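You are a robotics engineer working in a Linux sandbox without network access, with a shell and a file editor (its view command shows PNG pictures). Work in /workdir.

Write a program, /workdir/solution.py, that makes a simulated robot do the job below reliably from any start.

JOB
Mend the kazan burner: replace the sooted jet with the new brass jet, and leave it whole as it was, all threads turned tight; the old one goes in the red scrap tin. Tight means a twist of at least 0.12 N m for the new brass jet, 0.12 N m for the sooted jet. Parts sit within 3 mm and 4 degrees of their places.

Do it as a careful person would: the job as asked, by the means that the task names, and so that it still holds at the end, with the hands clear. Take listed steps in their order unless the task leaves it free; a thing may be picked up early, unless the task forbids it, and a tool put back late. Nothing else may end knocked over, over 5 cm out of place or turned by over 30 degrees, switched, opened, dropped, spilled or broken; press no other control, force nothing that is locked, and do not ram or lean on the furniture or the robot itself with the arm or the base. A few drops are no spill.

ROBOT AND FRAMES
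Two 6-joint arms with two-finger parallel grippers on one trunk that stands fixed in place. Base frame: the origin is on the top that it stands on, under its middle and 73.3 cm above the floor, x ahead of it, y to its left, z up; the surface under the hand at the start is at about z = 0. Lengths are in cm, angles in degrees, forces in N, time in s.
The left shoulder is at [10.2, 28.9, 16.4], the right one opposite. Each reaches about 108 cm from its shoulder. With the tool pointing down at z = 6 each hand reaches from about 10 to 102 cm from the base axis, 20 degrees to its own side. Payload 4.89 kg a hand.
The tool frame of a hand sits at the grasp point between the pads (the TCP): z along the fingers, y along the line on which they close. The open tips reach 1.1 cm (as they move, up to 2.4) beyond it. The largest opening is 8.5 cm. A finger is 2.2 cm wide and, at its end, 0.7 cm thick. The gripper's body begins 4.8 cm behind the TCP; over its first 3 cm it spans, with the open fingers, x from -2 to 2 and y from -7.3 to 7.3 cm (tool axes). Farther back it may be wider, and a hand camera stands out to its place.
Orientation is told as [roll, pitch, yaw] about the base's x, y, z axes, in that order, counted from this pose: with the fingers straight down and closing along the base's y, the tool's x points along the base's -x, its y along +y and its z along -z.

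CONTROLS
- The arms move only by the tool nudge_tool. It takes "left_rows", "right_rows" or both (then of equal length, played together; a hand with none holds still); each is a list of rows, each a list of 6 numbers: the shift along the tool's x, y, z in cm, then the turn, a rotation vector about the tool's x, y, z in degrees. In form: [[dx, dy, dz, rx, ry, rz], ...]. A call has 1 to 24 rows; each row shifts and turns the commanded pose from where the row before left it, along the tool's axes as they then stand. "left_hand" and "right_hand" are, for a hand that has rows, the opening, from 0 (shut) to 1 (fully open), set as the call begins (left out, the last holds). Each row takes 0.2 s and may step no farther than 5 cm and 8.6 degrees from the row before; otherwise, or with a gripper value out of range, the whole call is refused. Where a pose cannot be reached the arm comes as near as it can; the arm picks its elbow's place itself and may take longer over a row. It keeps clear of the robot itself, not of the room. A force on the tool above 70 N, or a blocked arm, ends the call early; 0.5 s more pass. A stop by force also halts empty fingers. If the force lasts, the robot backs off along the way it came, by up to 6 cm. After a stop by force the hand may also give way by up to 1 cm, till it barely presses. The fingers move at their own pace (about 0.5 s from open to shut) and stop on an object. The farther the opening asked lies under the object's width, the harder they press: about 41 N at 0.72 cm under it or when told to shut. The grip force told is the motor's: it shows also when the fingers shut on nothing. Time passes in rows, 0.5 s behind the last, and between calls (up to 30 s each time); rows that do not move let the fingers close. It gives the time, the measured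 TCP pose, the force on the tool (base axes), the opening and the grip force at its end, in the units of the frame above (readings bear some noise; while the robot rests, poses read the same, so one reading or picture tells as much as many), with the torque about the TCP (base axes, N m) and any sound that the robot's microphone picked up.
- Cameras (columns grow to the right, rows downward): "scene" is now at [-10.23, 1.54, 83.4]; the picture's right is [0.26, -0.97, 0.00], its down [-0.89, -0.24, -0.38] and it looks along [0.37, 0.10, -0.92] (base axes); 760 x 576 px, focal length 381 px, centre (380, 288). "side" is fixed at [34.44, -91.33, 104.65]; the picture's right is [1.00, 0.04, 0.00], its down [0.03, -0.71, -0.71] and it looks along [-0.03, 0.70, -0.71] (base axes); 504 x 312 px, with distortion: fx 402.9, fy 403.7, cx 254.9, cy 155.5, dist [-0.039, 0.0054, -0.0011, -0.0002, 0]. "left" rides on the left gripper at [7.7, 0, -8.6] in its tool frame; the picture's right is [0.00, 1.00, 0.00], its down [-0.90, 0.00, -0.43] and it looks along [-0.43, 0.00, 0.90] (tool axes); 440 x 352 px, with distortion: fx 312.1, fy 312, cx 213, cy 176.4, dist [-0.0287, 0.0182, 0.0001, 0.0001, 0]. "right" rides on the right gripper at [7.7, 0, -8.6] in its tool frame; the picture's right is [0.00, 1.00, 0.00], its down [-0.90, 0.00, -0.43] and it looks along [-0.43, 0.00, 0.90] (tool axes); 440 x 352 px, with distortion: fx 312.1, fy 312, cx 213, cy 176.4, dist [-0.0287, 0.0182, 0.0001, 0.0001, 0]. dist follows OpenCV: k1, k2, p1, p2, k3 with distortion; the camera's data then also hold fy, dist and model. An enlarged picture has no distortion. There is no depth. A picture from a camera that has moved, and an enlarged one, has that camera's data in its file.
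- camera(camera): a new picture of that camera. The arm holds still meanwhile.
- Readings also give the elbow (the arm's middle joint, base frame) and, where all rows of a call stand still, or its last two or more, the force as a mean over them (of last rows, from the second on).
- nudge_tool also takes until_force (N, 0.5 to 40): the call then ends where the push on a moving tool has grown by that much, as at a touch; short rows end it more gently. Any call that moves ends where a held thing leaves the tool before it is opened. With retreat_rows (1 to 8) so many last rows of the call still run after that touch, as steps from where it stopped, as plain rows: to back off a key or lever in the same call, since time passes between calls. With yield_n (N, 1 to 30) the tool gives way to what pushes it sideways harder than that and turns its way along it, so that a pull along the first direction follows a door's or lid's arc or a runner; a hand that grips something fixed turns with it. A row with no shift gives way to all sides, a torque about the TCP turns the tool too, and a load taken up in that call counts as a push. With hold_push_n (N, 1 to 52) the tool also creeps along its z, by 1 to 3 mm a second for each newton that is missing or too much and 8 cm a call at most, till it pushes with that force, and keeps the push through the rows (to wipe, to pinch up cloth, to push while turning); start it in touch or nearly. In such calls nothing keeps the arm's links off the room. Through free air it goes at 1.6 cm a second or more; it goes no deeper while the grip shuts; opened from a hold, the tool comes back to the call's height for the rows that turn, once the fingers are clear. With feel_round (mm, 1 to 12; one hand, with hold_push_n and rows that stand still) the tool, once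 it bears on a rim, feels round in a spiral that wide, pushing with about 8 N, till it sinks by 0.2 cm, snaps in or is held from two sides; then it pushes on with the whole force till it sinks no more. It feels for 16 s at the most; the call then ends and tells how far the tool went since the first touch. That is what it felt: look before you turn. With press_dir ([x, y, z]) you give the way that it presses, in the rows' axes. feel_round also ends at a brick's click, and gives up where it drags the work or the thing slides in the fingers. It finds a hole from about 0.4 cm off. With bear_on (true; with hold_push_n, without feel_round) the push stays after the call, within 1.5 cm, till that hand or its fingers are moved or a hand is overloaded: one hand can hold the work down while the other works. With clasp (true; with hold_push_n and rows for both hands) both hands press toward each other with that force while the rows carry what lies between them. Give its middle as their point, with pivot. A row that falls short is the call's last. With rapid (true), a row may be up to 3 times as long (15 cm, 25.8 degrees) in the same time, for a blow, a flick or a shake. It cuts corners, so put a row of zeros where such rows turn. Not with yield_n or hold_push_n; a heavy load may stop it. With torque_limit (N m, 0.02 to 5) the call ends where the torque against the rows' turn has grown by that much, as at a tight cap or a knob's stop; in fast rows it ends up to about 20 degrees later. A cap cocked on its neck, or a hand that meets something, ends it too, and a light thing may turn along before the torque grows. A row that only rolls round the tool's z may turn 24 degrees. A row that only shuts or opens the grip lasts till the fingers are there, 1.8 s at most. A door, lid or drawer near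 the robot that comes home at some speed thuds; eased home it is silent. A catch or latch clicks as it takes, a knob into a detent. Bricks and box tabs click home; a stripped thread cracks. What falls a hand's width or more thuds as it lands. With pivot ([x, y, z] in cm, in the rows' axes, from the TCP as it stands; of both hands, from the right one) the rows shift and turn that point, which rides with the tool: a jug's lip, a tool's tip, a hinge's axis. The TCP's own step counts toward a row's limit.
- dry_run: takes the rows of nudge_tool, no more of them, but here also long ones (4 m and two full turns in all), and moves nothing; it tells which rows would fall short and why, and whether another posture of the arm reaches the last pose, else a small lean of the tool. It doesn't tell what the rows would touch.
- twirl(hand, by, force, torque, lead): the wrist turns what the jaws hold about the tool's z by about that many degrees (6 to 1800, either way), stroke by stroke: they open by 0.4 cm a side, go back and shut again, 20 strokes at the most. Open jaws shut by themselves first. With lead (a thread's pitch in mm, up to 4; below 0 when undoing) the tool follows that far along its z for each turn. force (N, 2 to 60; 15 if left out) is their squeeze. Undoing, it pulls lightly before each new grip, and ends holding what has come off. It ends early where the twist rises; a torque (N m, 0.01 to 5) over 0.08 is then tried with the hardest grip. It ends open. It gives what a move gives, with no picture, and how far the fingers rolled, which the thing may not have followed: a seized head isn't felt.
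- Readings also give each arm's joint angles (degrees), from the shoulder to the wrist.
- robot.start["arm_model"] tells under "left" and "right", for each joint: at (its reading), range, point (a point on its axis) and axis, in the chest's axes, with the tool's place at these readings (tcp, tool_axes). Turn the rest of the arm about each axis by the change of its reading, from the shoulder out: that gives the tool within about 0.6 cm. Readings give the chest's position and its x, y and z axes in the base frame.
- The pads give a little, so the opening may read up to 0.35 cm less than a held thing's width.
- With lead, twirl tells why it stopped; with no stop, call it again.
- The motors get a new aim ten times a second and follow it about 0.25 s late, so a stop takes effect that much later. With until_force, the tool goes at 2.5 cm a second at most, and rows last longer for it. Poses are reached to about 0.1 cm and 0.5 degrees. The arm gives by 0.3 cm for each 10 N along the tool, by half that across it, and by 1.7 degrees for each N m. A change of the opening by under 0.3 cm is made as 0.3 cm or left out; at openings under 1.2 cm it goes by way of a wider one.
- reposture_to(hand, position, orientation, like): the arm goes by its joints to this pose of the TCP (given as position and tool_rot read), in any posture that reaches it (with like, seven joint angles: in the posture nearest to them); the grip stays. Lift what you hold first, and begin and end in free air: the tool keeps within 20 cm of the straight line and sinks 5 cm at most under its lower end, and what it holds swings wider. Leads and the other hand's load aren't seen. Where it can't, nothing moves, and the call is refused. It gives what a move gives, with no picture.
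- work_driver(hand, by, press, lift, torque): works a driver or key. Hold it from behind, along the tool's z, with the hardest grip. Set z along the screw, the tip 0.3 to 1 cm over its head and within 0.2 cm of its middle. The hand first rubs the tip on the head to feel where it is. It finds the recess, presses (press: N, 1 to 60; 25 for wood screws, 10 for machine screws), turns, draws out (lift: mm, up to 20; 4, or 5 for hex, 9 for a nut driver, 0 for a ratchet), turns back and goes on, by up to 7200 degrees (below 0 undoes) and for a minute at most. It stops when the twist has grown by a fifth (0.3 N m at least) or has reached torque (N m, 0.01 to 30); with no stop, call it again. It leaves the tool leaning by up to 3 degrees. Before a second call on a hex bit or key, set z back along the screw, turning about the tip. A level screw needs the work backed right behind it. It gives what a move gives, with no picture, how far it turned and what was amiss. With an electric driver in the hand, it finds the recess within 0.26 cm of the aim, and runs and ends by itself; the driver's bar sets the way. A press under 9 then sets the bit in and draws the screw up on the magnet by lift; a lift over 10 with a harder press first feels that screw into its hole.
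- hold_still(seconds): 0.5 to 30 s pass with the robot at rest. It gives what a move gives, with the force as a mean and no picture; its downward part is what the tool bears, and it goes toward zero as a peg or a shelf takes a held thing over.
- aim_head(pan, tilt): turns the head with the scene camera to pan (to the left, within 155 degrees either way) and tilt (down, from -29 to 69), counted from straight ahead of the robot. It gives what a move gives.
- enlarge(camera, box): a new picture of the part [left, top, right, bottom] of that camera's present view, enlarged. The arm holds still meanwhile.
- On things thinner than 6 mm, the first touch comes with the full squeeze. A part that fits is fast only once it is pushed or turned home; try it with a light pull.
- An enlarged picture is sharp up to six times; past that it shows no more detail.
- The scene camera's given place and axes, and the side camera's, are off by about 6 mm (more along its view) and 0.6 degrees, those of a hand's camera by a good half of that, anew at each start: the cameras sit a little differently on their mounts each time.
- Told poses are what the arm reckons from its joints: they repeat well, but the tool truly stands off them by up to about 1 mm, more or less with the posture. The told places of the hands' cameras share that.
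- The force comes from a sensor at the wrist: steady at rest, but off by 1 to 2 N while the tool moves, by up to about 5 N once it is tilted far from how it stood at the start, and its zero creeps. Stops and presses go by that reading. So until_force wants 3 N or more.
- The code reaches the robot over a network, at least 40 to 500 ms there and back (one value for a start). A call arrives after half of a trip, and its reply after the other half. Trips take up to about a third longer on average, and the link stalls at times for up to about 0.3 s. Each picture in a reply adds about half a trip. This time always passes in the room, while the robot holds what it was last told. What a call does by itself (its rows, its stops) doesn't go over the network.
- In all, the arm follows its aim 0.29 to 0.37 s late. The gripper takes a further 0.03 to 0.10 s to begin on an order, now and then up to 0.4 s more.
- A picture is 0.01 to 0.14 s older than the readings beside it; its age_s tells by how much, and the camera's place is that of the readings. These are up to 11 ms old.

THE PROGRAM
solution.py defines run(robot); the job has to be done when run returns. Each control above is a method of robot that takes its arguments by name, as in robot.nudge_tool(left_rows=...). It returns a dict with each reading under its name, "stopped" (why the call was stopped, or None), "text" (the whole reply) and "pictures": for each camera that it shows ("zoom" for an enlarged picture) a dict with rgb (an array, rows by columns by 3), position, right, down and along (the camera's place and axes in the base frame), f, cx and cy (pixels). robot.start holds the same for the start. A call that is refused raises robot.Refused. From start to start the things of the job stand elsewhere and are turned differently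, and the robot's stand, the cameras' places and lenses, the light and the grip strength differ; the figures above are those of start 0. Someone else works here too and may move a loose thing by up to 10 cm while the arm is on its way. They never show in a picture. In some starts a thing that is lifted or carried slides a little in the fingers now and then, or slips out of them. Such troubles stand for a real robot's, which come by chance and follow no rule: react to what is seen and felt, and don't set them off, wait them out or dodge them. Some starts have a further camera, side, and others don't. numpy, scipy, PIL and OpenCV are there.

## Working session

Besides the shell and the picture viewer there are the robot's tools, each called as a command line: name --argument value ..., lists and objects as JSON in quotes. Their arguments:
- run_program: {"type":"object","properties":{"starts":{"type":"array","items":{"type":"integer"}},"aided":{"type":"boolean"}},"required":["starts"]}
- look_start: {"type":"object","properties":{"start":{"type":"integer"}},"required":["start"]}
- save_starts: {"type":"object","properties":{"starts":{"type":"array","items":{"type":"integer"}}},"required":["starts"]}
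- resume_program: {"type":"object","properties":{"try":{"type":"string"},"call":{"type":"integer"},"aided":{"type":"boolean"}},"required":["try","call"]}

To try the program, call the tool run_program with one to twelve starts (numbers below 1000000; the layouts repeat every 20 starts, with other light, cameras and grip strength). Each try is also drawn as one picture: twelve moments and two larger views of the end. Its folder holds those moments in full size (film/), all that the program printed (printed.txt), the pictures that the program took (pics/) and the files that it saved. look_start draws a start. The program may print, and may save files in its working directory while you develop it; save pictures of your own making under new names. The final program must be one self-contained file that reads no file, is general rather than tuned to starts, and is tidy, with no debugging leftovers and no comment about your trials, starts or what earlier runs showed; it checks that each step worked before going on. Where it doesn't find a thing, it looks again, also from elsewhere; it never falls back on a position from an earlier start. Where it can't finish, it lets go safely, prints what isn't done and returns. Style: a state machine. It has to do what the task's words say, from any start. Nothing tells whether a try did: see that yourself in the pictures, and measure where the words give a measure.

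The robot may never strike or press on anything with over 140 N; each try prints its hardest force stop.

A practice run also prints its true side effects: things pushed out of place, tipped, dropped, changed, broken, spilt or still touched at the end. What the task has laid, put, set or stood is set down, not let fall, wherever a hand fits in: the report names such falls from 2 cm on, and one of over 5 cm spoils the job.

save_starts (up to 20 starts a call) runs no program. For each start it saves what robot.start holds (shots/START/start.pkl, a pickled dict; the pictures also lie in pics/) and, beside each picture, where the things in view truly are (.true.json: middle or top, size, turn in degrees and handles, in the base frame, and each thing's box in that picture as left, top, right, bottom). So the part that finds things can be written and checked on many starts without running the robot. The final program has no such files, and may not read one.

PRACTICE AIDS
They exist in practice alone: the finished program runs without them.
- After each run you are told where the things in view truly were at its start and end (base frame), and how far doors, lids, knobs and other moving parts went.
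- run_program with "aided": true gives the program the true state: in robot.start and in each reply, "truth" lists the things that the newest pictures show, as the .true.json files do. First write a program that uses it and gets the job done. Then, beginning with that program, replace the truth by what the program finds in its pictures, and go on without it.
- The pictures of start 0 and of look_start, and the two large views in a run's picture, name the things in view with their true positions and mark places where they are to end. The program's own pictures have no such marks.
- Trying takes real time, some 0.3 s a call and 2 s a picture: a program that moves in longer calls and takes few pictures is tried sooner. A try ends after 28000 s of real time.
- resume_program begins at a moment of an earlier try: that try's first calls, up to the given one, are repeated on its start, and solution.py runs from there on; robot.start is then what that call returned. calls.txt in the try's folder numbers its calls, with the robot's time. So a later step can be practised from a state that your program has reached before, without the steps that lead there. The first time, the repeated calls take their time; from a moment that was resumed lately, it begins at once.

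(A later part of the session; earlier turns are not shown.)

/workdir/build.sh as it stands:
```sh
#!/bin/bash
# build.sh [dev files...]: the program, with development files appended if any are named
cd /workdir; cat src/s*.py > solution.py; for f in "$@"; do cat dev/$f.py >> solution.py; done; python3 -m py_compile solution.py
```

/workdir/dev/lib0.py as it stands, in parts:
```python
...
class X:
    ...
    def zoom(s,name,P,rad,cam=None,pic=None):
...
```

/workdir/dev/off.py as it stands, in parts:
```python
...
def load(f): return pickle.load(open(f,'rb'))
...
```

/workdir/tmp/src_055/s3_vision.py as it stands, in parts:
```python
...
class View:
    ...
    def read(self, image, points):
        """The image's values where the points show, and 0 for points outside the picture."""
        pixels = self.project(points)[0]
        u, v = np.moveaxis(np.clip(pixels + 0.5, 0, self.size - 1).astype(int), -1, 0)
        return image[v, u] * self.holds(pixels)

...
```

View /workdir/runs/062_start205/film.png

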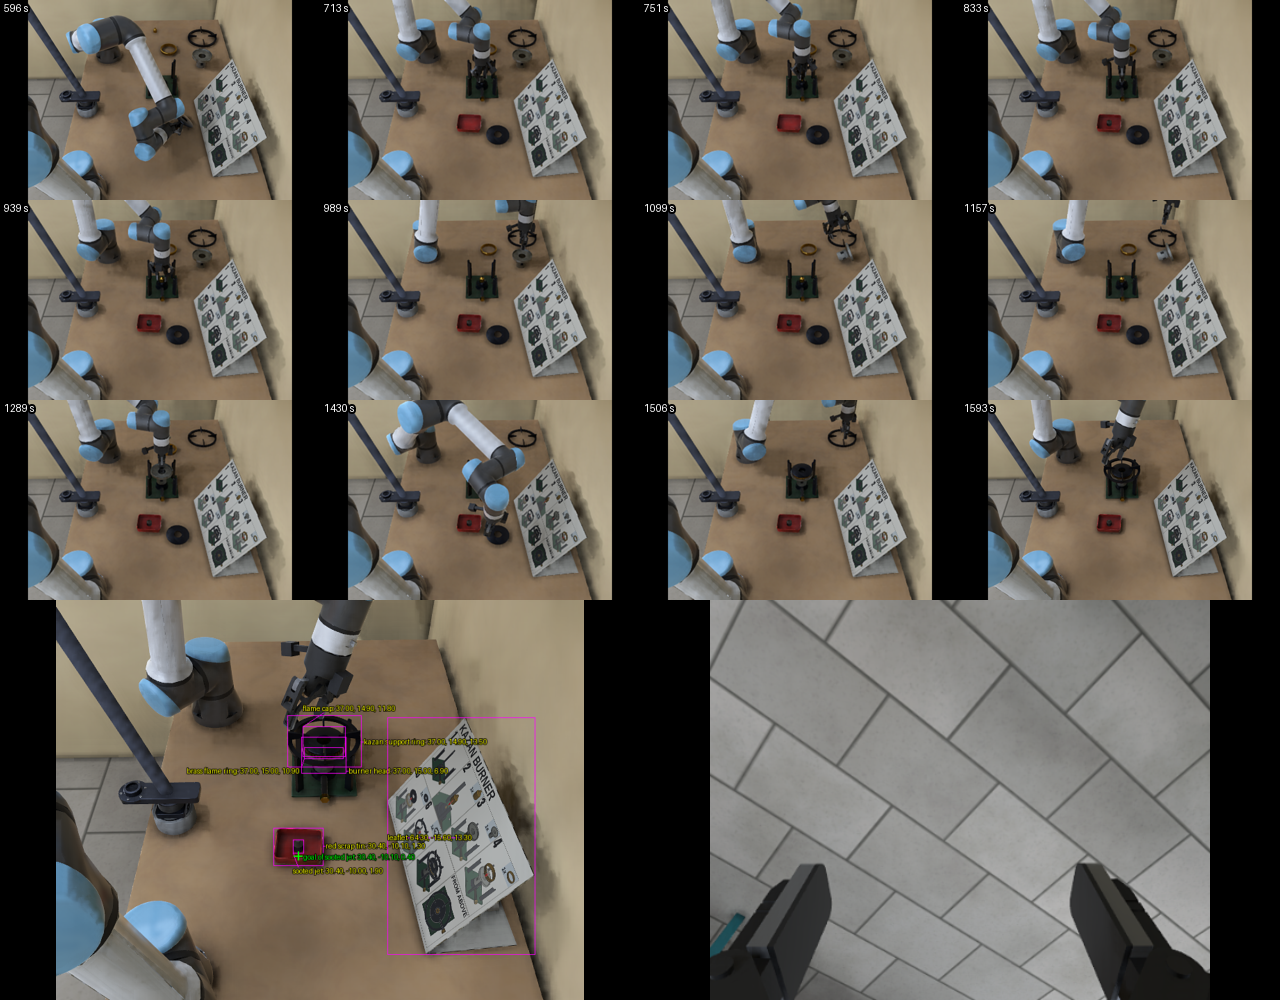

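```bash
cd /workdir; ./build.sh; rm -rf tmp/src_062; cp -r src tmp/src_062; cp solution.py tmp/solution_062.py; wc -l solution.py; awk 'length>120' solution.py | wc -l; grep -n -i -E "open\(|pickle|truth|trial|debug|start[0-9]|_log" solution.py; grep -n "print(" solution.py; head -30 solution.py; python3 -m pyflakes solution.py 2>&1 | head
```

```text
1829 solution.py
0
1810:        print('The burner is whole again with the new jet tight, and the old jet is in the tin.')
1825:        print(f'Stopped ({reason}). Not done: {"; ".join(undone) or "the last check"}.')
"""Mends the kazan burner: strips it, swaps the sooted jet for the brass one and builds it up again.

The left arm does the work and its hand camera does the looking. Every thing is found by fitting
its model to pictures, before it is taken and again after it is put down, and the next step is
always chosen from what was last seen. Lengths are in cm, angles in degrees, forces in N.
"""
import functools
import heapq
import itertools
from collections import Counter, defaultdict, namedtuple

import cv2
import numpy as np
from scipy import ndimage
from scipy.spatial.transform import Rotation

# ------------------------------------------------------------------------------------ geometry

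X, Y, Z = np.eye(3)
DOWN = np.diag([-1.0, 1.0, -1.0])


def length(v):
    return np.linalg.norm(v, axis=-1)


def unit(v):
    return v / np.maximum(length(v), 1e-9)[..., None]
python3.13: No module named pyflakes
```

run_program --starts '[210,211,212,213,214,215,216,217,218,219]'

```text
start 210: the program ran to its end; ended at 1040 s after 522 calls; force stops 0; side effects: none; picture: runs/063_start210/film.png
truly, at the start (base frame, cm): burner head middle [32.0, 10.0, 6.9], turned -90.0 degrees; brass flame ring middle [32.0, 10.0, 10.9], turned -90.0 degrees; flame cap middle [32.0, 10.0, 11.8], turned -90.0 degrees; kazan support ring middle [32.0, 10.0, 13.5], turned -90.0 degrees; new brass jet middle [25.1, -1.7, 1.2], turned 84.0 degrees; gorelka scrap top [28.4, -13.1, 0.4], turned -7.0 degrees; leaflet middle [57.0, -22.2, 13.3], turned -86.0 degrees; red scrap tin middle [28.4, -13.1, 1.3], turned -7.0 degrees
truly, at the end (base frame, cm): burner head middle [32.0, 10.0, 6.9], turned -91.0 degrees; brass flame ring middle [31.9, 10.0, 10.9], turned 5.0 degrees; flame cap middle [32.0, 9.9, 11.8], turned -90.0 degrees; kazan support ring middle [31.9, 10.0, 13.5], turned -89.0 degrees; new brass jet middle [32.0, 10.0, 6.1], turned -155.0 degrees; sooted jet middle [28.3, -13.1, 1.9], turned 0.0 degrees; gorelka scrap top [28.4, -13.1, 0.4], turned -7.0 degrees; red scrap tin middle [28.4, -13.1, 1.3], turned -7.0 degrees; leaflet middle [57.0, -22.2, 13.3], turned -86.0 degrees
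The burner is whole again with the new jet tight, and the old jet is in the tin.

start 211: the program ran to its end; ended at 1215 s after 480 calls; force stops 0; side effects: none; picture: runs/063_start211/film.png
truly, at the start (base frame, cm): burner head middle [32.0, 10.0, 6.9], turned -90.0 degrees; brass flame ring middle [32.0, 10.0, 10.9], turned -90.0 degrees; flame cap middle [32.0, 10.0, 11.8], turned -90.0 degrees; kazan support ring middle [32.0, 10.0, 13.5], turned -90.0 degrees; new brass jet middle [13.0, 5.3, 1.2], turned 107.0 degrees; gorelka scrap top [13.7, -10.9, 0.4], turned 93.0 degrees; leaflet middle [54.5, -13.0, 13.3], turned -90.0 degrees
truly, at the end (base frame, cm): burner head middle [32.0, 10.1, 6.9], turned -92.0 degrees; brass flame ring middle [32.0, 10.0, 10.9], turned -89.0 degrees; flame cap middle [32.1, 9.8, 11.8], turned -90.0 degrees; kazan support ring middle [31.9, 9.9, 13.5], turned -90.0 degrees; new brass jet middle [32.0, 10.0, 6.1], turned -109.0 degrees; sooted jet middle [13.7, -10.9, 1.9], turned -60.0 degrees; gorelka scrap top [13.7, -10.9, 0.4], turned 93.0 degrees; red scrap tin middle [13.7, -10.9, 1.3], turned 93.0 degrees
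The burner is whole again with the new jet tight, and the old jet is in the tin.

start 212: the program ran to its end; ended at 1072 s after 509 calls; force stops 0; side effects: none; picture: runs/063_start212/film.png
truly, at the start (base frame, cm): burner head middle [32.0, 10.0, 6.9], turned -90.0 degrees; brass flame ring middle [32.0, 10.0, 10.9], turned -90.0 degrees; flame cap middle [32.0, 10.0, 11.8], turned -90.0 degrees; kazan support ring middle [32.0, 10.0, 13.5], turned -90.0 degrees; new brass jet middle [14.1, -11.2, 1.2], turned -139.0 degrees; gorelka scrap top [27.8, -8.6, 0.4], turned 48.0 degrees; leaflet middle [55.9, -7.2, 13.3], turned -99.0 degrees; red scrap tin middle [27.8, -8.6, 1.3], turned 48.0 degrees
truly, at the end (base frame, cm): burner head middle [32.0, 10.0, 6.9], turned -88.0 degrees; brass flame ring middle [32.0, 10.1, 10.9], turned -92.0 degrees; flame cap middle [31.9, 10.0, 11.8], turned -90.0 degrees; kazan support ring middle [31.9, 10.0, 13.5], turned -90.0 degrees; new brass jet middle [32.0, 10.0, 6.1], turned 34.0 degrees; sooted jet middle [27.8, -8.7, 1.9], turned -1.0 degrees; gorelka scrap top [27.8, -8.6, 0.4], turned 48.0 degrees; red scrap tin middle [27.8, -8.6, 1.3], turned 48.0 degrees; leaflet middle [55.9, -7.2, 13.3], turned -99.0 degrees
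The burner is whole again with the new jet tight, and the old jet is in the tin.

start 213: the program ran to its end; ended at 1076 s after 518 calls; force stops 0; side effects: none; picture: runs/063_start213/film.png
truly, at the start (base frame, cm): burner head middle [37.0, 15.0, 6.9], turned -90.0 degrees; brass flame ring middle [37.0, 15.0, 10.9], turned -90.0 degrees; flame cap middle [37.0, 15.0, 11.8], turned -90.0 degrees; kazan support ring middle [37.0, 15.0, 13.5], turned -90.0 degrees; new brass jet middle [16.4, -6.1, 1.2], turned 37.0 degrees; gorelka scrap top [29.0, -15.0, 0.4], turned -90.0 degrees; leaflet middle [64.6, -20.3, 13.3], turned -90.0 degrees; red scrap tin middle [29.0, -15.0, 1.3], turned -90.0 degrees
truly, at the end (base frame, cm): burner head middle [37.1, 15.0, 6.9], turned -91.0 degrees; brass flame ring middle [37.0, 15.0, 10.9], turned -89.0 degrees; flame cap middle [36.9, 15.0, 11.8], turned -90.0 degrees; kazan support ring middle [37.0, 15.0, 13.5], turned -90.0 degrees; new brass jet middle [37.0, 15.0, 6.1], turned -73.0 degrees; sooted jet middle [29.1, -15.0, 1.9], turned -81.0 degrees; gorelka scrap top [29.0, -15.0, 0.4], turned -90.0 degrees; red scrap tin middle [29.0, -15.0, 1.3], turned -90.0 degrees; leaflet middle [64.6, -20.3, 13.3], turned -90.0 degrees
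The burner is whole again with the new jet tight, and the old jet is in the tin.

start 214: the program ran to its end; ended at 1177 s after 476 calls; force stops 0; side effects: none; picture: runs/063_start214/film.png
truly, at the start (base frame, cm): burner head middle [32.0, 10.0, 6.9], turned -90.0 degrees; brass flame ring middle [32.0, 10.0, 10.9], turned -90.0 degrees; flame cap middle [32.0, 10.0, 11.8], turned -90.0 degrees; kazan support ring middle [32.0, 10.0, 13.5], turned -90.0 degrees; new brass jet middle [25.2, -11.3, 1.2], turned 130.0 degrees; gorelka scrap top [12.9, -4.0, 0.4], turned 88.0 degrees; leaflet middle [57.8, -6.3, 13.3], turned -90.0 degrees
truly, at the end (base frame, cm): burner head middle [32.0, 10.1, 6.9], turned -92.0 degrees; brass flame ring middle [31.9, 10.1, 10.9], turned -88.0 degrees; flame cap middle [32.0, 10.0, 11.8], turned -96.0 degrees; kazan support ring middle [31.9, 10.0, 13.5], turned -90.0 degrees; new brass jet middle [32.0, 10.0, 6.1], turned -106.0 degrees; sooted jet middle [12.8, -4.0, 1.9], turned 91.0 degrees; gorelka scrap top [12.9, -4.0, 0.4], turned 88.0 degrees; red scrap tin middle [12.9, -4.0, 1.3], turned 88.0 degrees
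The burner is whole again with the new jet tight, and the old jet is in the tin.

start 215: the program ran to its end; ended at 1322 s after 644 calls; force stops 0; side effects: none; picture: runs/063_start215/film.png
truly, at the start (base frame, cm): burner head middle [32.0, 10.0, 6.9], turned -90.0 degrees; brass flame ring middle [32.0, 10.0, 10.9], turned -90.0 degrees; flame cap middle [32.0, 10.0, 11.8], turned -90.0 degrees; kazan support ring middle [32.0, 10.0, 13.5], turned -90.0 degrees; new brass jet middle [32.0, -8.8, 1.2], turned -95.0 degrees; gorelka scrap top [14.1, -8.9, 0.4], turned -26.0 degrees; leaflet middle [52.8, -5.9, 13.3], turned -90.0 degrees
truly, at the end (base frame, cm): burner head middle [31.9, 10.1, 6.9], turned -90.0 degrees; brass flame ring middle [31.9, 10.1, 10.9], turned -83.0 degrees; flame cap middle [32.0, 10.0, 11.8], turned -88.0 degrees; kazan support ring middle [32.0, 10.0, 13.5], turned -90.0 degrees; new brass jet middle [32.0, 10.0, 6.1], turned -167.0 degrees; sooted jet middle [13.9, -8.8, 1.9], turned -147.0 degrees; gorelka scrap top [14.1, -8.9, 0.4], turned -26.0 degrees; red scrap tin middle [14.1, -8.9, 1.3], turned -26.0 degrees
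The burner is whole again with the new jet tight, and the old jet is in the tin.

start 216: the program ran to its end; ended at 1123 s after 474 calls; force stops 0; side effects: none; picture: runs/063_start216/film.png
truly, at the start (base frame, cm): burner head middle [32.0, 10.0, 6.9], turned -90.0 degrees; brass flame ring middle [32.0, 10.0, 10.9], turned -90.0 degrees; flame cap middle [32.0, 10.0, 11.8], turned -90.0 degrees; kazan support ring middle [32.0, 10.0, 13.5], turned -90.0 degrees; new brass jet middle [14.8, -2.3, 1.2], turned -162.0 degrees; gorelka scrap top [25.3, -6.7, 0.4], turned -35.0 degrees; leaflet middle [57.3, -15.0, 13.3], turned -96.0 degrees; red scrap tin middle [25.3, -6.7, 1.3], turned -35.0 degrees
truly, at the end (base frame, cm): burner head middle [31.9, 10.1, 6.9], turned -92.0 degrees; brass flame ring middle [32.0, 10.0, 10.9], turned -88.0 degrees; flame cap middle [31.9, 9.9, 11.8], turned -89.0 degrees; kazan support ring middle [32.0, 10.1, 13.5], turned -90.0 degrees; new brass jet middle [32.0, 10.0, 6.1], turned -133.0 degrees; sooted jet middle [25.2, -6.6, 1.9], turned 134.0 degrees; gorelka scrap top [25.3, -6.7, 0.4], turned -35.0 degrees; red scrap tin middle [25.3, -6.7, 1.3], turned -35.0 degrees; leaflet middle [57.3, -15.0, 13.3], turned -96.0 degrees
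The burner is whole again with the new jet tight, and the old jet is in the tin.

start 217: the program ran to its end; ended at 1111 s after 508 calls; force stops 0; side effects: none; picture: runs/063_start217/film.png
truly, at the start (base frame, cm): burner head middle [37.0, 15.0, 6.9], turned -90.0 degrees; brass flame ring middle [37.0, 15.0, 10.9], turned -90.0 degrees; flame cap middle [37.0, 15.0, 11.8], turned -90.0 degrees; kazan support ring middle [37.0, 15.0, 13.5], turned -90.0 degrees; new brass jet middle [19.1, -2.4, 1.2], turned 170.0 degrees; gorelka scrap top [25.5, -12.0, 0.4], turned 76.0 degrees; leaflet middle [64.3, -7.3, 13.3], turned -86.0 degrees; red scrap tin middle [25.5, -12.0, 1.3], turned 76.0 degrees
truly, at the end (base frame, cm): burner head middle [37.1, 15.0, 6.9], turned -89.0 degrees; brass flame ring middle [37.0, 15.0, 10.9], turned -91.0 degrees; flame cap middle [37.0, 14.9, 11.8], turned -91.0 degrees; kazan support ring middle [37.0, 14.9, 13.5], turned -90.0 degrees; new brass jet middle [37.0, 15.0, 6.1], turned -134.0 degrees; sooted jet middle [25.5, -12.1, 1.9], turned -80.0 degrees; gorelka scrap top [25.5, -12.0, 0.4], turned 76.0 degrees; red scrap tin middle [25.5, -12.0, 1.3], turned 76.0 degrees
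The burner is whole again with the new jet tight, and the old jet is in the tin.

start 218: the program ran to its end; ended at 999 s after 486 calls; force stops 0; side effects: none; picture: runs/063_start218/film.png
truly, at the start (base frame, cm): burner head middle [37.0, 15.0, 6.9], turned -90.0 degrees; brass flame ring middle [37.0, 15.0, 10.9], turned -90.0 degrees; flame cap middle [37.0, 15.0, 11.8], turned -90.0 degrees; kazan support ring middle [37.0, 15.0, 13.5], turned -90.0 degrees; new brass jet middle [19.5, -10.4, 1.2], turned 177.0 degrees; gorelka scrap top [34.0, -4.0, 0.4], turned -86.0 degrees; leaflet middle [61.0, -0.6, 13.3], turned -99.0 degrees; red scrap tin middle [34.0, -4.0, 1.3], turned -86.0 degrees
truly, at the end (base frame, cm): burner head middle [37.1, 15.0, 6.9], turned -89.0 degrees; brass flame ring middle [37.1, 15.0, 10.9], turned -90.0 degrees; flame cap middle [37.0, 14.9, 11.8], turned -90.0 degrees; kazan support ring middle [37.0, 15.0, 13.5], turned -90.0 degrees; new brass jet middle [37.0, 15.0, 6.1], turned -90.0 degrees; sooted jet middle [34.1, -4.0, 1.9], turned -49.0 degrees; gorelka scrap top [34.0, -4.0, 0.4], turned -86.0 degrees; red scrap tin middle [34.0, -4.0, 1.3], turned -86.0 degrees; leaflet middle [61.0, -0.6, 13.3], turned -99.0 degrees
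The burner is whole again with the new jet tight, and the old jet is in the tin.

start 219: the program ran to its end; ended at 1181 s after 482 calls; force stops 0; side effects: none; picture: runs/063_start219/film.png
truly, at the start (base frame, cm): burner head middle [32.0, 10.0, 6.9], turned -90.0 degrees; brass flame ring middle [32.0, 10.0, 10.9], turned -90.0 degrees; flame cap middle [32.0, 10.0, 11.8], turned -90.0 degrees; kazan support ring middle [32.0, 10.0, 13.5], turned -90.0 degrees; new brass jet middle [41.7, -8.4, 1.2], turned -108.0 degrees; gorelka scrap top [12.4, -9.5, 0.4], turned 99.0 degrees; leaflet middle [60.8, -6.9, 13.3], turned -91.0 degrees
truly, at the end (base frame, cm): burner head middle [32.0, 10.0, 6.9], turned -91.0 degrees; brass flame ring middle [32.0, 10.0, 10.9], turned -91.0 degrees; flame cap middle [32.0, 9.9, 11.8], turned -91.0 degrees; kazan support ring middle [32.0, 9.9, 13.5], turned -90.0 degrees; new brass jet middle [32.0, 10.0, 6.1], turned 136.0 degrees; sooted jet middle [12.4, -9.5, 1.9], turned -89.0 degrees; gorelka scrap top [12.4, -9.5, 0.4], turned 99.0 degrees; red scrap tin middle [12.4, -9.5, 1.3], turned 99.0 degrees
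The burner is whole again with the new jet tight, and the old jet is in the tin.
```

```bash
cd /workdir; cat dev/sheet.py; ls runs/063_start210/ runs/063_start210/film runs/063_start210/pics | head -40; cat runs/063_start210/pics/*zoom*.json | head -c 700; for d in runs/063_*; do echo $d $(ls $d/pics/*.png | wc -l) $(grep -c twirl $d/calls.txt); done
```

```text
import glob,cv2,numpy as np,sys
rows=[]
for run in sys.argv[1:]:
    fs=sorted(glob.glob('/workdir/runs/%s/pics/*zoom.png'%run),key=lambda f:int(f.split('/')[-1].split('_')[0]))
    ims=[]
    for f in fs[11:]:
        im=cv2.imread(f); im=(255*(im/255.)**.7).astype('u1'); im=cv2.resize(im,(110,88),interpolation=cv2.INTER_AREA)
        cv2.putText(im,f.split('/')[-1].split('_')[0],(2,12),0,.4,(0,255,255),1); ims.append(im)
    while len(ims)%16: ims.append(ims[0]*0)
    rows+=[np.hstack(ims[k:k+16]) for k in range(0,len(ims),16)]
    bar=np.full((14,1760,3),255,'u1'); rows.append(bar)
cv2.imwrite('/workdir/tmp/a.png',np.vstack(rows))
runs/063_start210/:
calls.txt
film
film.png
pics
printed.txt
solution.py

runs/063_start210/film:
00_0s.png
01_40s.png
02_68s.png
03_113s.png
04_144s.png
05_206s.png
06_262s.png
07_364s.png
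08_521s.png
09_766s.png
10_898s.png
11_1040s.png

runs/063_start210/pics:
000_left.json
000_left.png
000_right.json
000_right.png
000_scene.json
000_scene.png
000_side.json
000_side.png
007_zoom.json
007_zoom.png
011_zoom.json
011_zoom.png
023_zoom.json
023_zoom.png
028_zoom.json
028_zoom.png
033_zoom.json
{"position": [48.02, -19.99, 59.99], "right": [-0.0011, 1.0, -0.0013], "down": [1.0, 0.0011, -0.001], "along": [-0.001, -0.0013, -1.0], "f": 307.3, "cx": 213.0, "cy": 175.7, "age_s": 0.026}{"position": [26.02, -20.02, 60.08], "right": [-0.0009, 1.0, -0.001], "down": [1.0, 0.0009, -0.0011], "along": [-0.0011, -0.0011, -1.0], "f": 307.3, "cx": 213.0, "cy": 175.7, "age_s": 0.036}{"position": [44.03, 54.03, 60.05], "right": [-0.0027, 1.0, -0.0008], "down": [1.0, 0.0027, -0.0006], "along": [-0.0006, -0.0008, -1.0], "f": 307.3, "cx": 213.0, "cy": 175.7, "age_s": 0.025}{"position": [48.06, 14.11, 59.99], "right": [-0.0012, 1.0, -0.0039], "down": [1.0, 0.0012, -0.0035], "along": [-0.0035, -0.0039, -runs/063_start210 76 4
runs/063_start211 67 4
runs/063_start212 78 4
runs/063_start213 73 4
runs/063_start214 67 4
runs/063_start215 90 5
runs/063_start216 67 4
runs/063_start217 71 4
runs/063_start218 72 4
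runs/063_start219 67 4
```

```bash
cd /workdir; cat > dev/seq.py <<'EOF'
"""seq.py RUN...: pictures after the survey that are wide (searches), and the end views side by side"""
import glob,json,sys,cv2,numpy as np
ends=[]
for run in sys.argv[1:]:
    fs=sorted(glob.glob('/workdir/runs/%s/pics/*zoom.json'%run),key=lambda f:int(f.split('/')[-1].split('_')[0]))
    wide=[int(f.split('/')[-1].split('_')[0]) for f in fs[11:] if json.load(open(f))['f']<420]
    print(run,len(fs),'wide',wide,open('/workdir/runs/%s/printed.txt'%run).read()[:40])
    im=cv2.imread('/workdir/runs/%s/film.png'%run)[600:1000,140:540].copy(); im=cv2.resize(im,(340,340),interpolation=cv2.INTER_AREA); cv2.putText(im,run[-3:],(4,20),0,.7,(0,255,255),2); ends.append(im)
while len(ends)%5: ends.append(ends[0]*0)
cv2.imwrite('/workdir/tmp/ends.png',np.vstack([np.hstack(ends[k:k+5]) for k in range(0,len(ends),5)]))
EOF
python3 dev/seq.py $(cd runs; ls -d 063_*); python3 dev/sheet.py 063_start210 063_start212 063_start215
```

```text
063_start210 72 wide [244, 248, 252] The burner is whole again with the new j
063_start211 63 wide [] The burner is whole again with the new j
063_start212 74 wide [108, 122, 126] The burner is whole again with the new j
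063_start213 69 wide [105, 110, 119] The burner is whole again with the new j
063_start214 63 wide [] The burner is whole again with the new j
063_start215 86 wide [474, 478, 482] The burner is whole again with the new j
063_start216 63 wide [] The burner is whole again with the new j
063_start217 67 wide [] The burner is whole again with the new j
063_start218 68 wide [131, 135, 140] The burner is whole again with the new j
063_start219 63 wide [] The burner is whole again with the new j
```

View /workdir/tmp/ends.png

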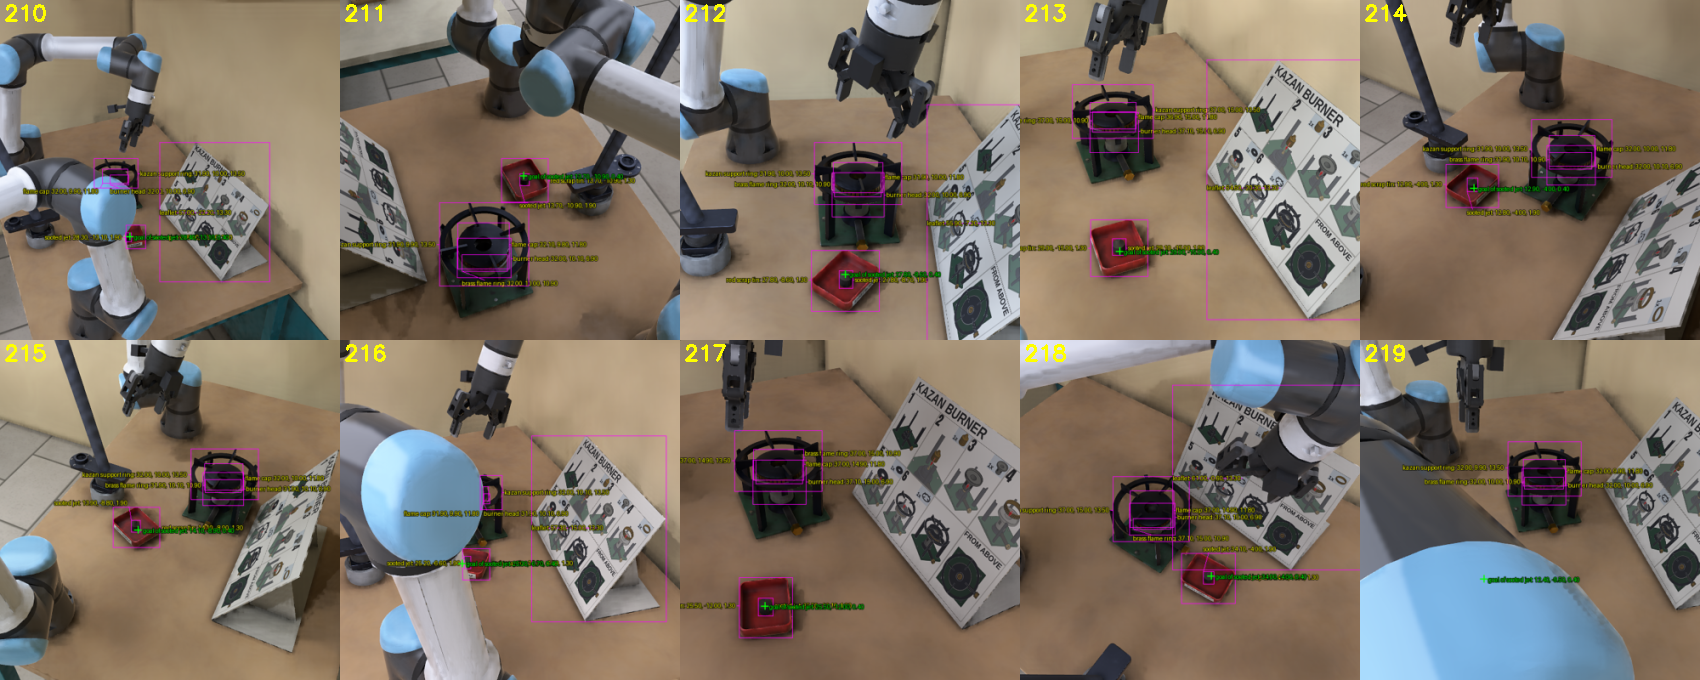

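View /workdir/tmp/a.png

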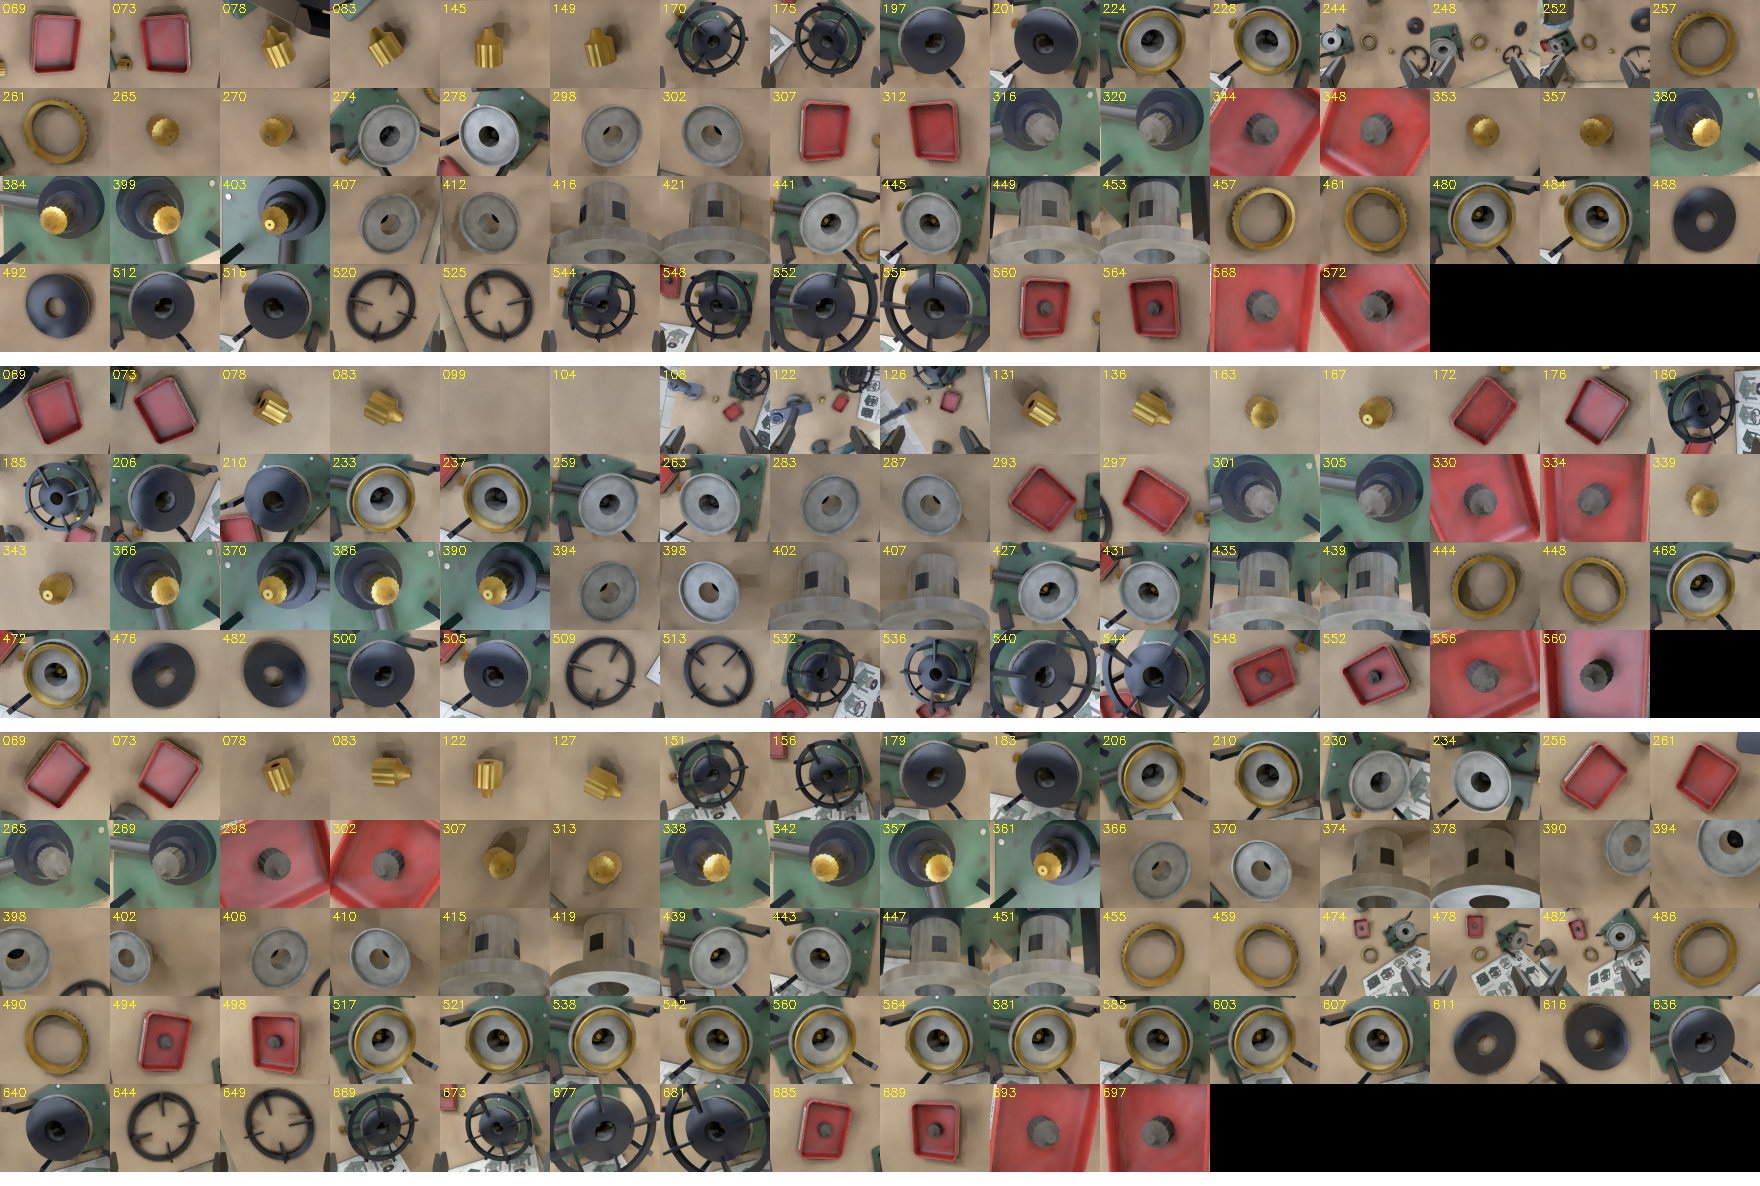

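```bash
cd /workdir; python3 - <<'EOF'
import cv2,numpy as np
ims=[]
for n in (517,538,560,581,603,521,542,564,585,607):
    im=cv2.imread('runs/063_start215/pics/%03d_zoom.png'%n); im=(255*(im/255.)**.7).astype('u1'); im=cv2.resize(im,(380,304),interpolation=cv2.INTER_AREA); cv2.putText(im,str(n),(4,20),0,.7,(0,255,255),2); ims.append(im)
cv2.imwrite('tmp/a.png',np.vstack([np.hstack(ims[:5]),np.hstack(ims[5:])]))
EOF
sed -n 498,545p runs/063_start215/calls.txt | awk '{printf "%s:%s:%s ", $1,$2,substr($4,1,3)}'; grep -n "^def fit(" -A62 src/s3_vision.py; grep -n "^class View" -A30 src/s3_vision.py; grep -n "^class Eye" -A25 src/s3_vision.py
```

```text
498:1073.8:nud 499:1075.1:nud 500:1075.2:dry 501:1077.1:nud 502:1078.1:nud 503:1081.8:nud 504:1083.1:nud 505:1084.8:nud 506:1084.9:dry 507:1087.0:nud 508:1088.1:nud 509:1088.2:enl 510:1088.5:dry 511:1091.0:nud 512:1092.0:nud 513:1092.1:enl 514:1095.8:dry 515:1095.9:dry 516:1098.5:nud 517:1099.8:nud 518:1101.3:nud 519:1103.4:nud 520:1104.7:nud 521:1104.8:dry 522:1106.7:nud 523:1107.8:nud 524:1111.1:nud 525:1112.4:nud 526:1114.0:nud 527:1114.2:dry 528:1116.7:nud 529:1117.7:nud 530:1117.8:enl 531:1118.0:dry 532:1120.4:nud 533:1121.5:nud 534:1121.6:enl 535:1125.0:dry 536:1125.1:dry 537:1127.6:nud 538:1128.7:nud 539:1130.2:nud 540:1132.5:nud 541:1133.8:nud 542:1133.9:dry 543:1135.8:nud 544:1136.8:nud 545:1140.5:nud 153:def fit(model, pose, views, others, reach=0.6, level=False, calibrate=False):
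154-    """Draws a model's edges onto those in the pictures.
155-
156-    With level, its height and tilt stay as they are. With calibrate, the camera's mount is solved too.
157-    """
158-    eye, edges = views[0].eye, None
159-    agreement = support = 0.0
160-    for count, scope in enumerate(np.geomspace(reach, 0.06, 9)):
161-        body = Body(model.shape, pose)
162-        if count in (0, 3, 6):
163-            edges = [view.visible_edges(body, others) for view in views]
164-        rows, misses, weights, found, contour = [], [], [], [], []
165-        for view, visible in zip(views, edges):
166-            if len(visible[0]) < 8:
167-                continue
168-            points, planes, clarity, scale = view.match(visible, pose, model.colour, scope)
169-            camera = view.camera
170-            miss = (planes * (points - camera.p)).sum(1)
171-            rows.append(np.hstack([planes, np.cross(points - body.middle, planes), -planes @ camera.R,
172-                                   -np.cross(points - camera.p, planes) @ camera.R]))
173-            misses.append(miss)
174-            blur = 0.04 + 0.5 / scale
175-            weights.append(clarity / (1 + (miss / np.maximum(scope, blur)) ** 2) / blur ** 2)
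176-            found.append(np.minimum(1, 3 * clarity) * np.exp(-0.5 * (miss / (1.5 * blur)) ** 2))
177-            contour.append(visible[3])
178-        if not rows:
179-            return Sighting(pose, 0.0, 0.0)
180-        rows, misses, weights, found, contour = map(np.concatenate, (rows, misses, weights, found, contour))
181-        agreement, support = found[contour].sum() / max(contour.sum(), 20), found.mean()
182-        stiffness = np.diag([1.0] * 3 + [30.0] * 3 + list(30 / eye.DOUBT ** 2 if calibrate else [1e12] * 6))
183-        if level:
184-            stiffness[[2, 3, 4], [2, 3, 4]] = 1e12
185-        if model.shape.is_round:
186-            stiffness[3:6, 3:6] += 1e9 * np.outer(pose.axis, pose.axis)
187-        pull = np.concatenate([np.zeros(6), eye.error * calibrate])
188-        change = -np.linalg.solve(rows.T @ (rows * weights[:, None]) + stiffness,
189-                                  rows.T @ (weights * misses) + stiffness @ pull)
190-        pose = pose.turned(np.degrees(change[3:6]), body.middle) + change[:3]
191-        if calibrate:
192-            eye.error = eye.error + change[6:]
193-    return Sighting(pose, agreement, support)
194-
195-
196-def fit_spin(model, pose, views, others, level=False):
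197-    """The best of the fits that start from a pose spun to any angle."""
198-    return max((fit(model, pose.spun(angle), views, others, level=level) for angle in range(0, model.symmetry, 10)),
199-               key=lambda seen: seen.merit)
200-
201-
202-def port_angle(pose, views, others):
203-    """The angle from the head's x axis to its nearest dark air port, or None where the views do not show it."""
204-    outward = np.array([heading(angle) for angle in range(360)])
205-    band, below = (pose.world(PORT_RADIUS * outward + height * Z) for height in (PORT_HEIGHT, PORT_HEIGHT - 1.4))
206-    dark, weight = np.zeros(360), np.zeros(360)
207-    for view in views:
208-        light, sight = view.tone.mean(2), unit(view.camera.p - band)
209-        lines = band[:, None] + sight[:, None] * np.arange(0.5, 20, 0.5)[:, None]
210-        facing = ((outward @ pose.R.T * sight).sum(1) - 0.4).clip(0) * (nearest(others, lines).min(1) > 0.2)
211-        dark += facing * step_up(0.88 * view.read(light, below) - view.read(light, band), 0, 0.4)
212-        weight += facing
213-    dark, weight = dark.reshape(4, 90).sum(0), weight.reshape(4, 90).sum(0)
214-    ports = np.array([np.abs(wrapped(np.arange(90) - angle, 90)) < PORT_SPAN / 2 for angle in range(90)])
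215-    misfits = np.abs(ports - (dark + 0.01) / (weight + 0.02)).mean(1)
38:class View:
39-    """An undistorted picture, with the camera's place and the hand that may be in it."""
40-    FAR = 1000.0
41-
42-    def __init__(self, picture, eye, hand):
43-        self.told, self.eye, self.hand = camera_pose(picture), eye, hand
44-        self.focus, self.centre = picture['f'], np.array([picture['cx'], picture['cy']])
45-        self.size = np.array(picture['rgb'].shape[1::-1])
46-        self.tone = cv2.GaussianBlur(np.sqrt(np.float32(picture['rgb']) + 4), (0, 0), 1.0)
47-        colours = log_colour(picture['rgb'])
48-        table = commonest_colour(colours, eye.table)
49-        if eye.table is None:
50-            eye.table = table
51-        red, blue, light = cv2.split(np.float32(colours - table))
52-        plain = np.maximum(step_up(-red, 0.06, 0.02), step_up(blue, 0.13, 0.03)) * step_up(-red, -0.2, 0.05)
53-        green = step_up(-red - blue / 2, 0.24, 0.05)
54-        grey = plain * (1 - green) * step_up(light - blue, -1.3, 0.25)
55-        self.share = {
56-            'table': step_up(-np.hypot(red / 0.06, blue / 0.13), -1, 0.25) * step_up(light, -1.1, 0.2),
57-            'brass': step_up(-blue, 0.19, 0.05) * step_up(-red, -0.35, 0.05),
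58-            'red': step_up(red + blue, 0.3, 0.08),
59-            'grey': grey,
60-            'sooty': grey * step_up(-light, -0.2, 0.08),
61-            'dark': np.maximum(plain * step_up(blue - light, 0.5, 0.2), step_up(-light, 1.2, 0.15)) * (1 - green)}
62-
63-    @property
64-    def camera(self):
65-        return self.eye.corrected(self.told)
66-
67-    def project(self, points):
68-        """Pixels of points, and the pixels that a centimetre spans at each."""
26:class Eye:
27-    """What is learnt about the hand camera: the error of its mount, the shift between what it sees
28-    and what the fingers feel, and the table's colour."""
29-    DOUBT = np.array([0.4] * 3 + [np.radians(0.4)] * 3)
30-
31-    def __init__(self):
32-        self.error, self.shift, self.table = np.zeros(6), np.zeros(3), None
33-
34-    def corrected(self, told):
35-        return told @ Pose(self.error[:3], turn(np.degrees(self.error[3:]))) + self.shift
36-
37-
38-class View:
39-    """An undistorted picture, with the camera's place and the hand that may be in it."""
40-    FAR = 1000.0
41-
42-    def __init__(self, picture, eye, hand):
43-        self.told, self.eye, self.hand = camera_pose(picture), eye, hand
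44-        self.focus, self.centre = picture['f'], np.array([picture['cx'], picture['cy']])
45-        self.size = np.array(picture['rgb'].shape[1::-1])
46-        self.tone = cv2.GaussianBlur(np.sqrt(np.float32(picture['rgb']) + 4), (0, 0), 1.0)
47-        colours = log_colour(picture['rgb'])
48-        table = commonest_colour(colours, eye.table)
49-        if eye.table is None:
50-            eye.table = table
51-        red, blue, light = cv2.split(np.float32(colours - table))
```

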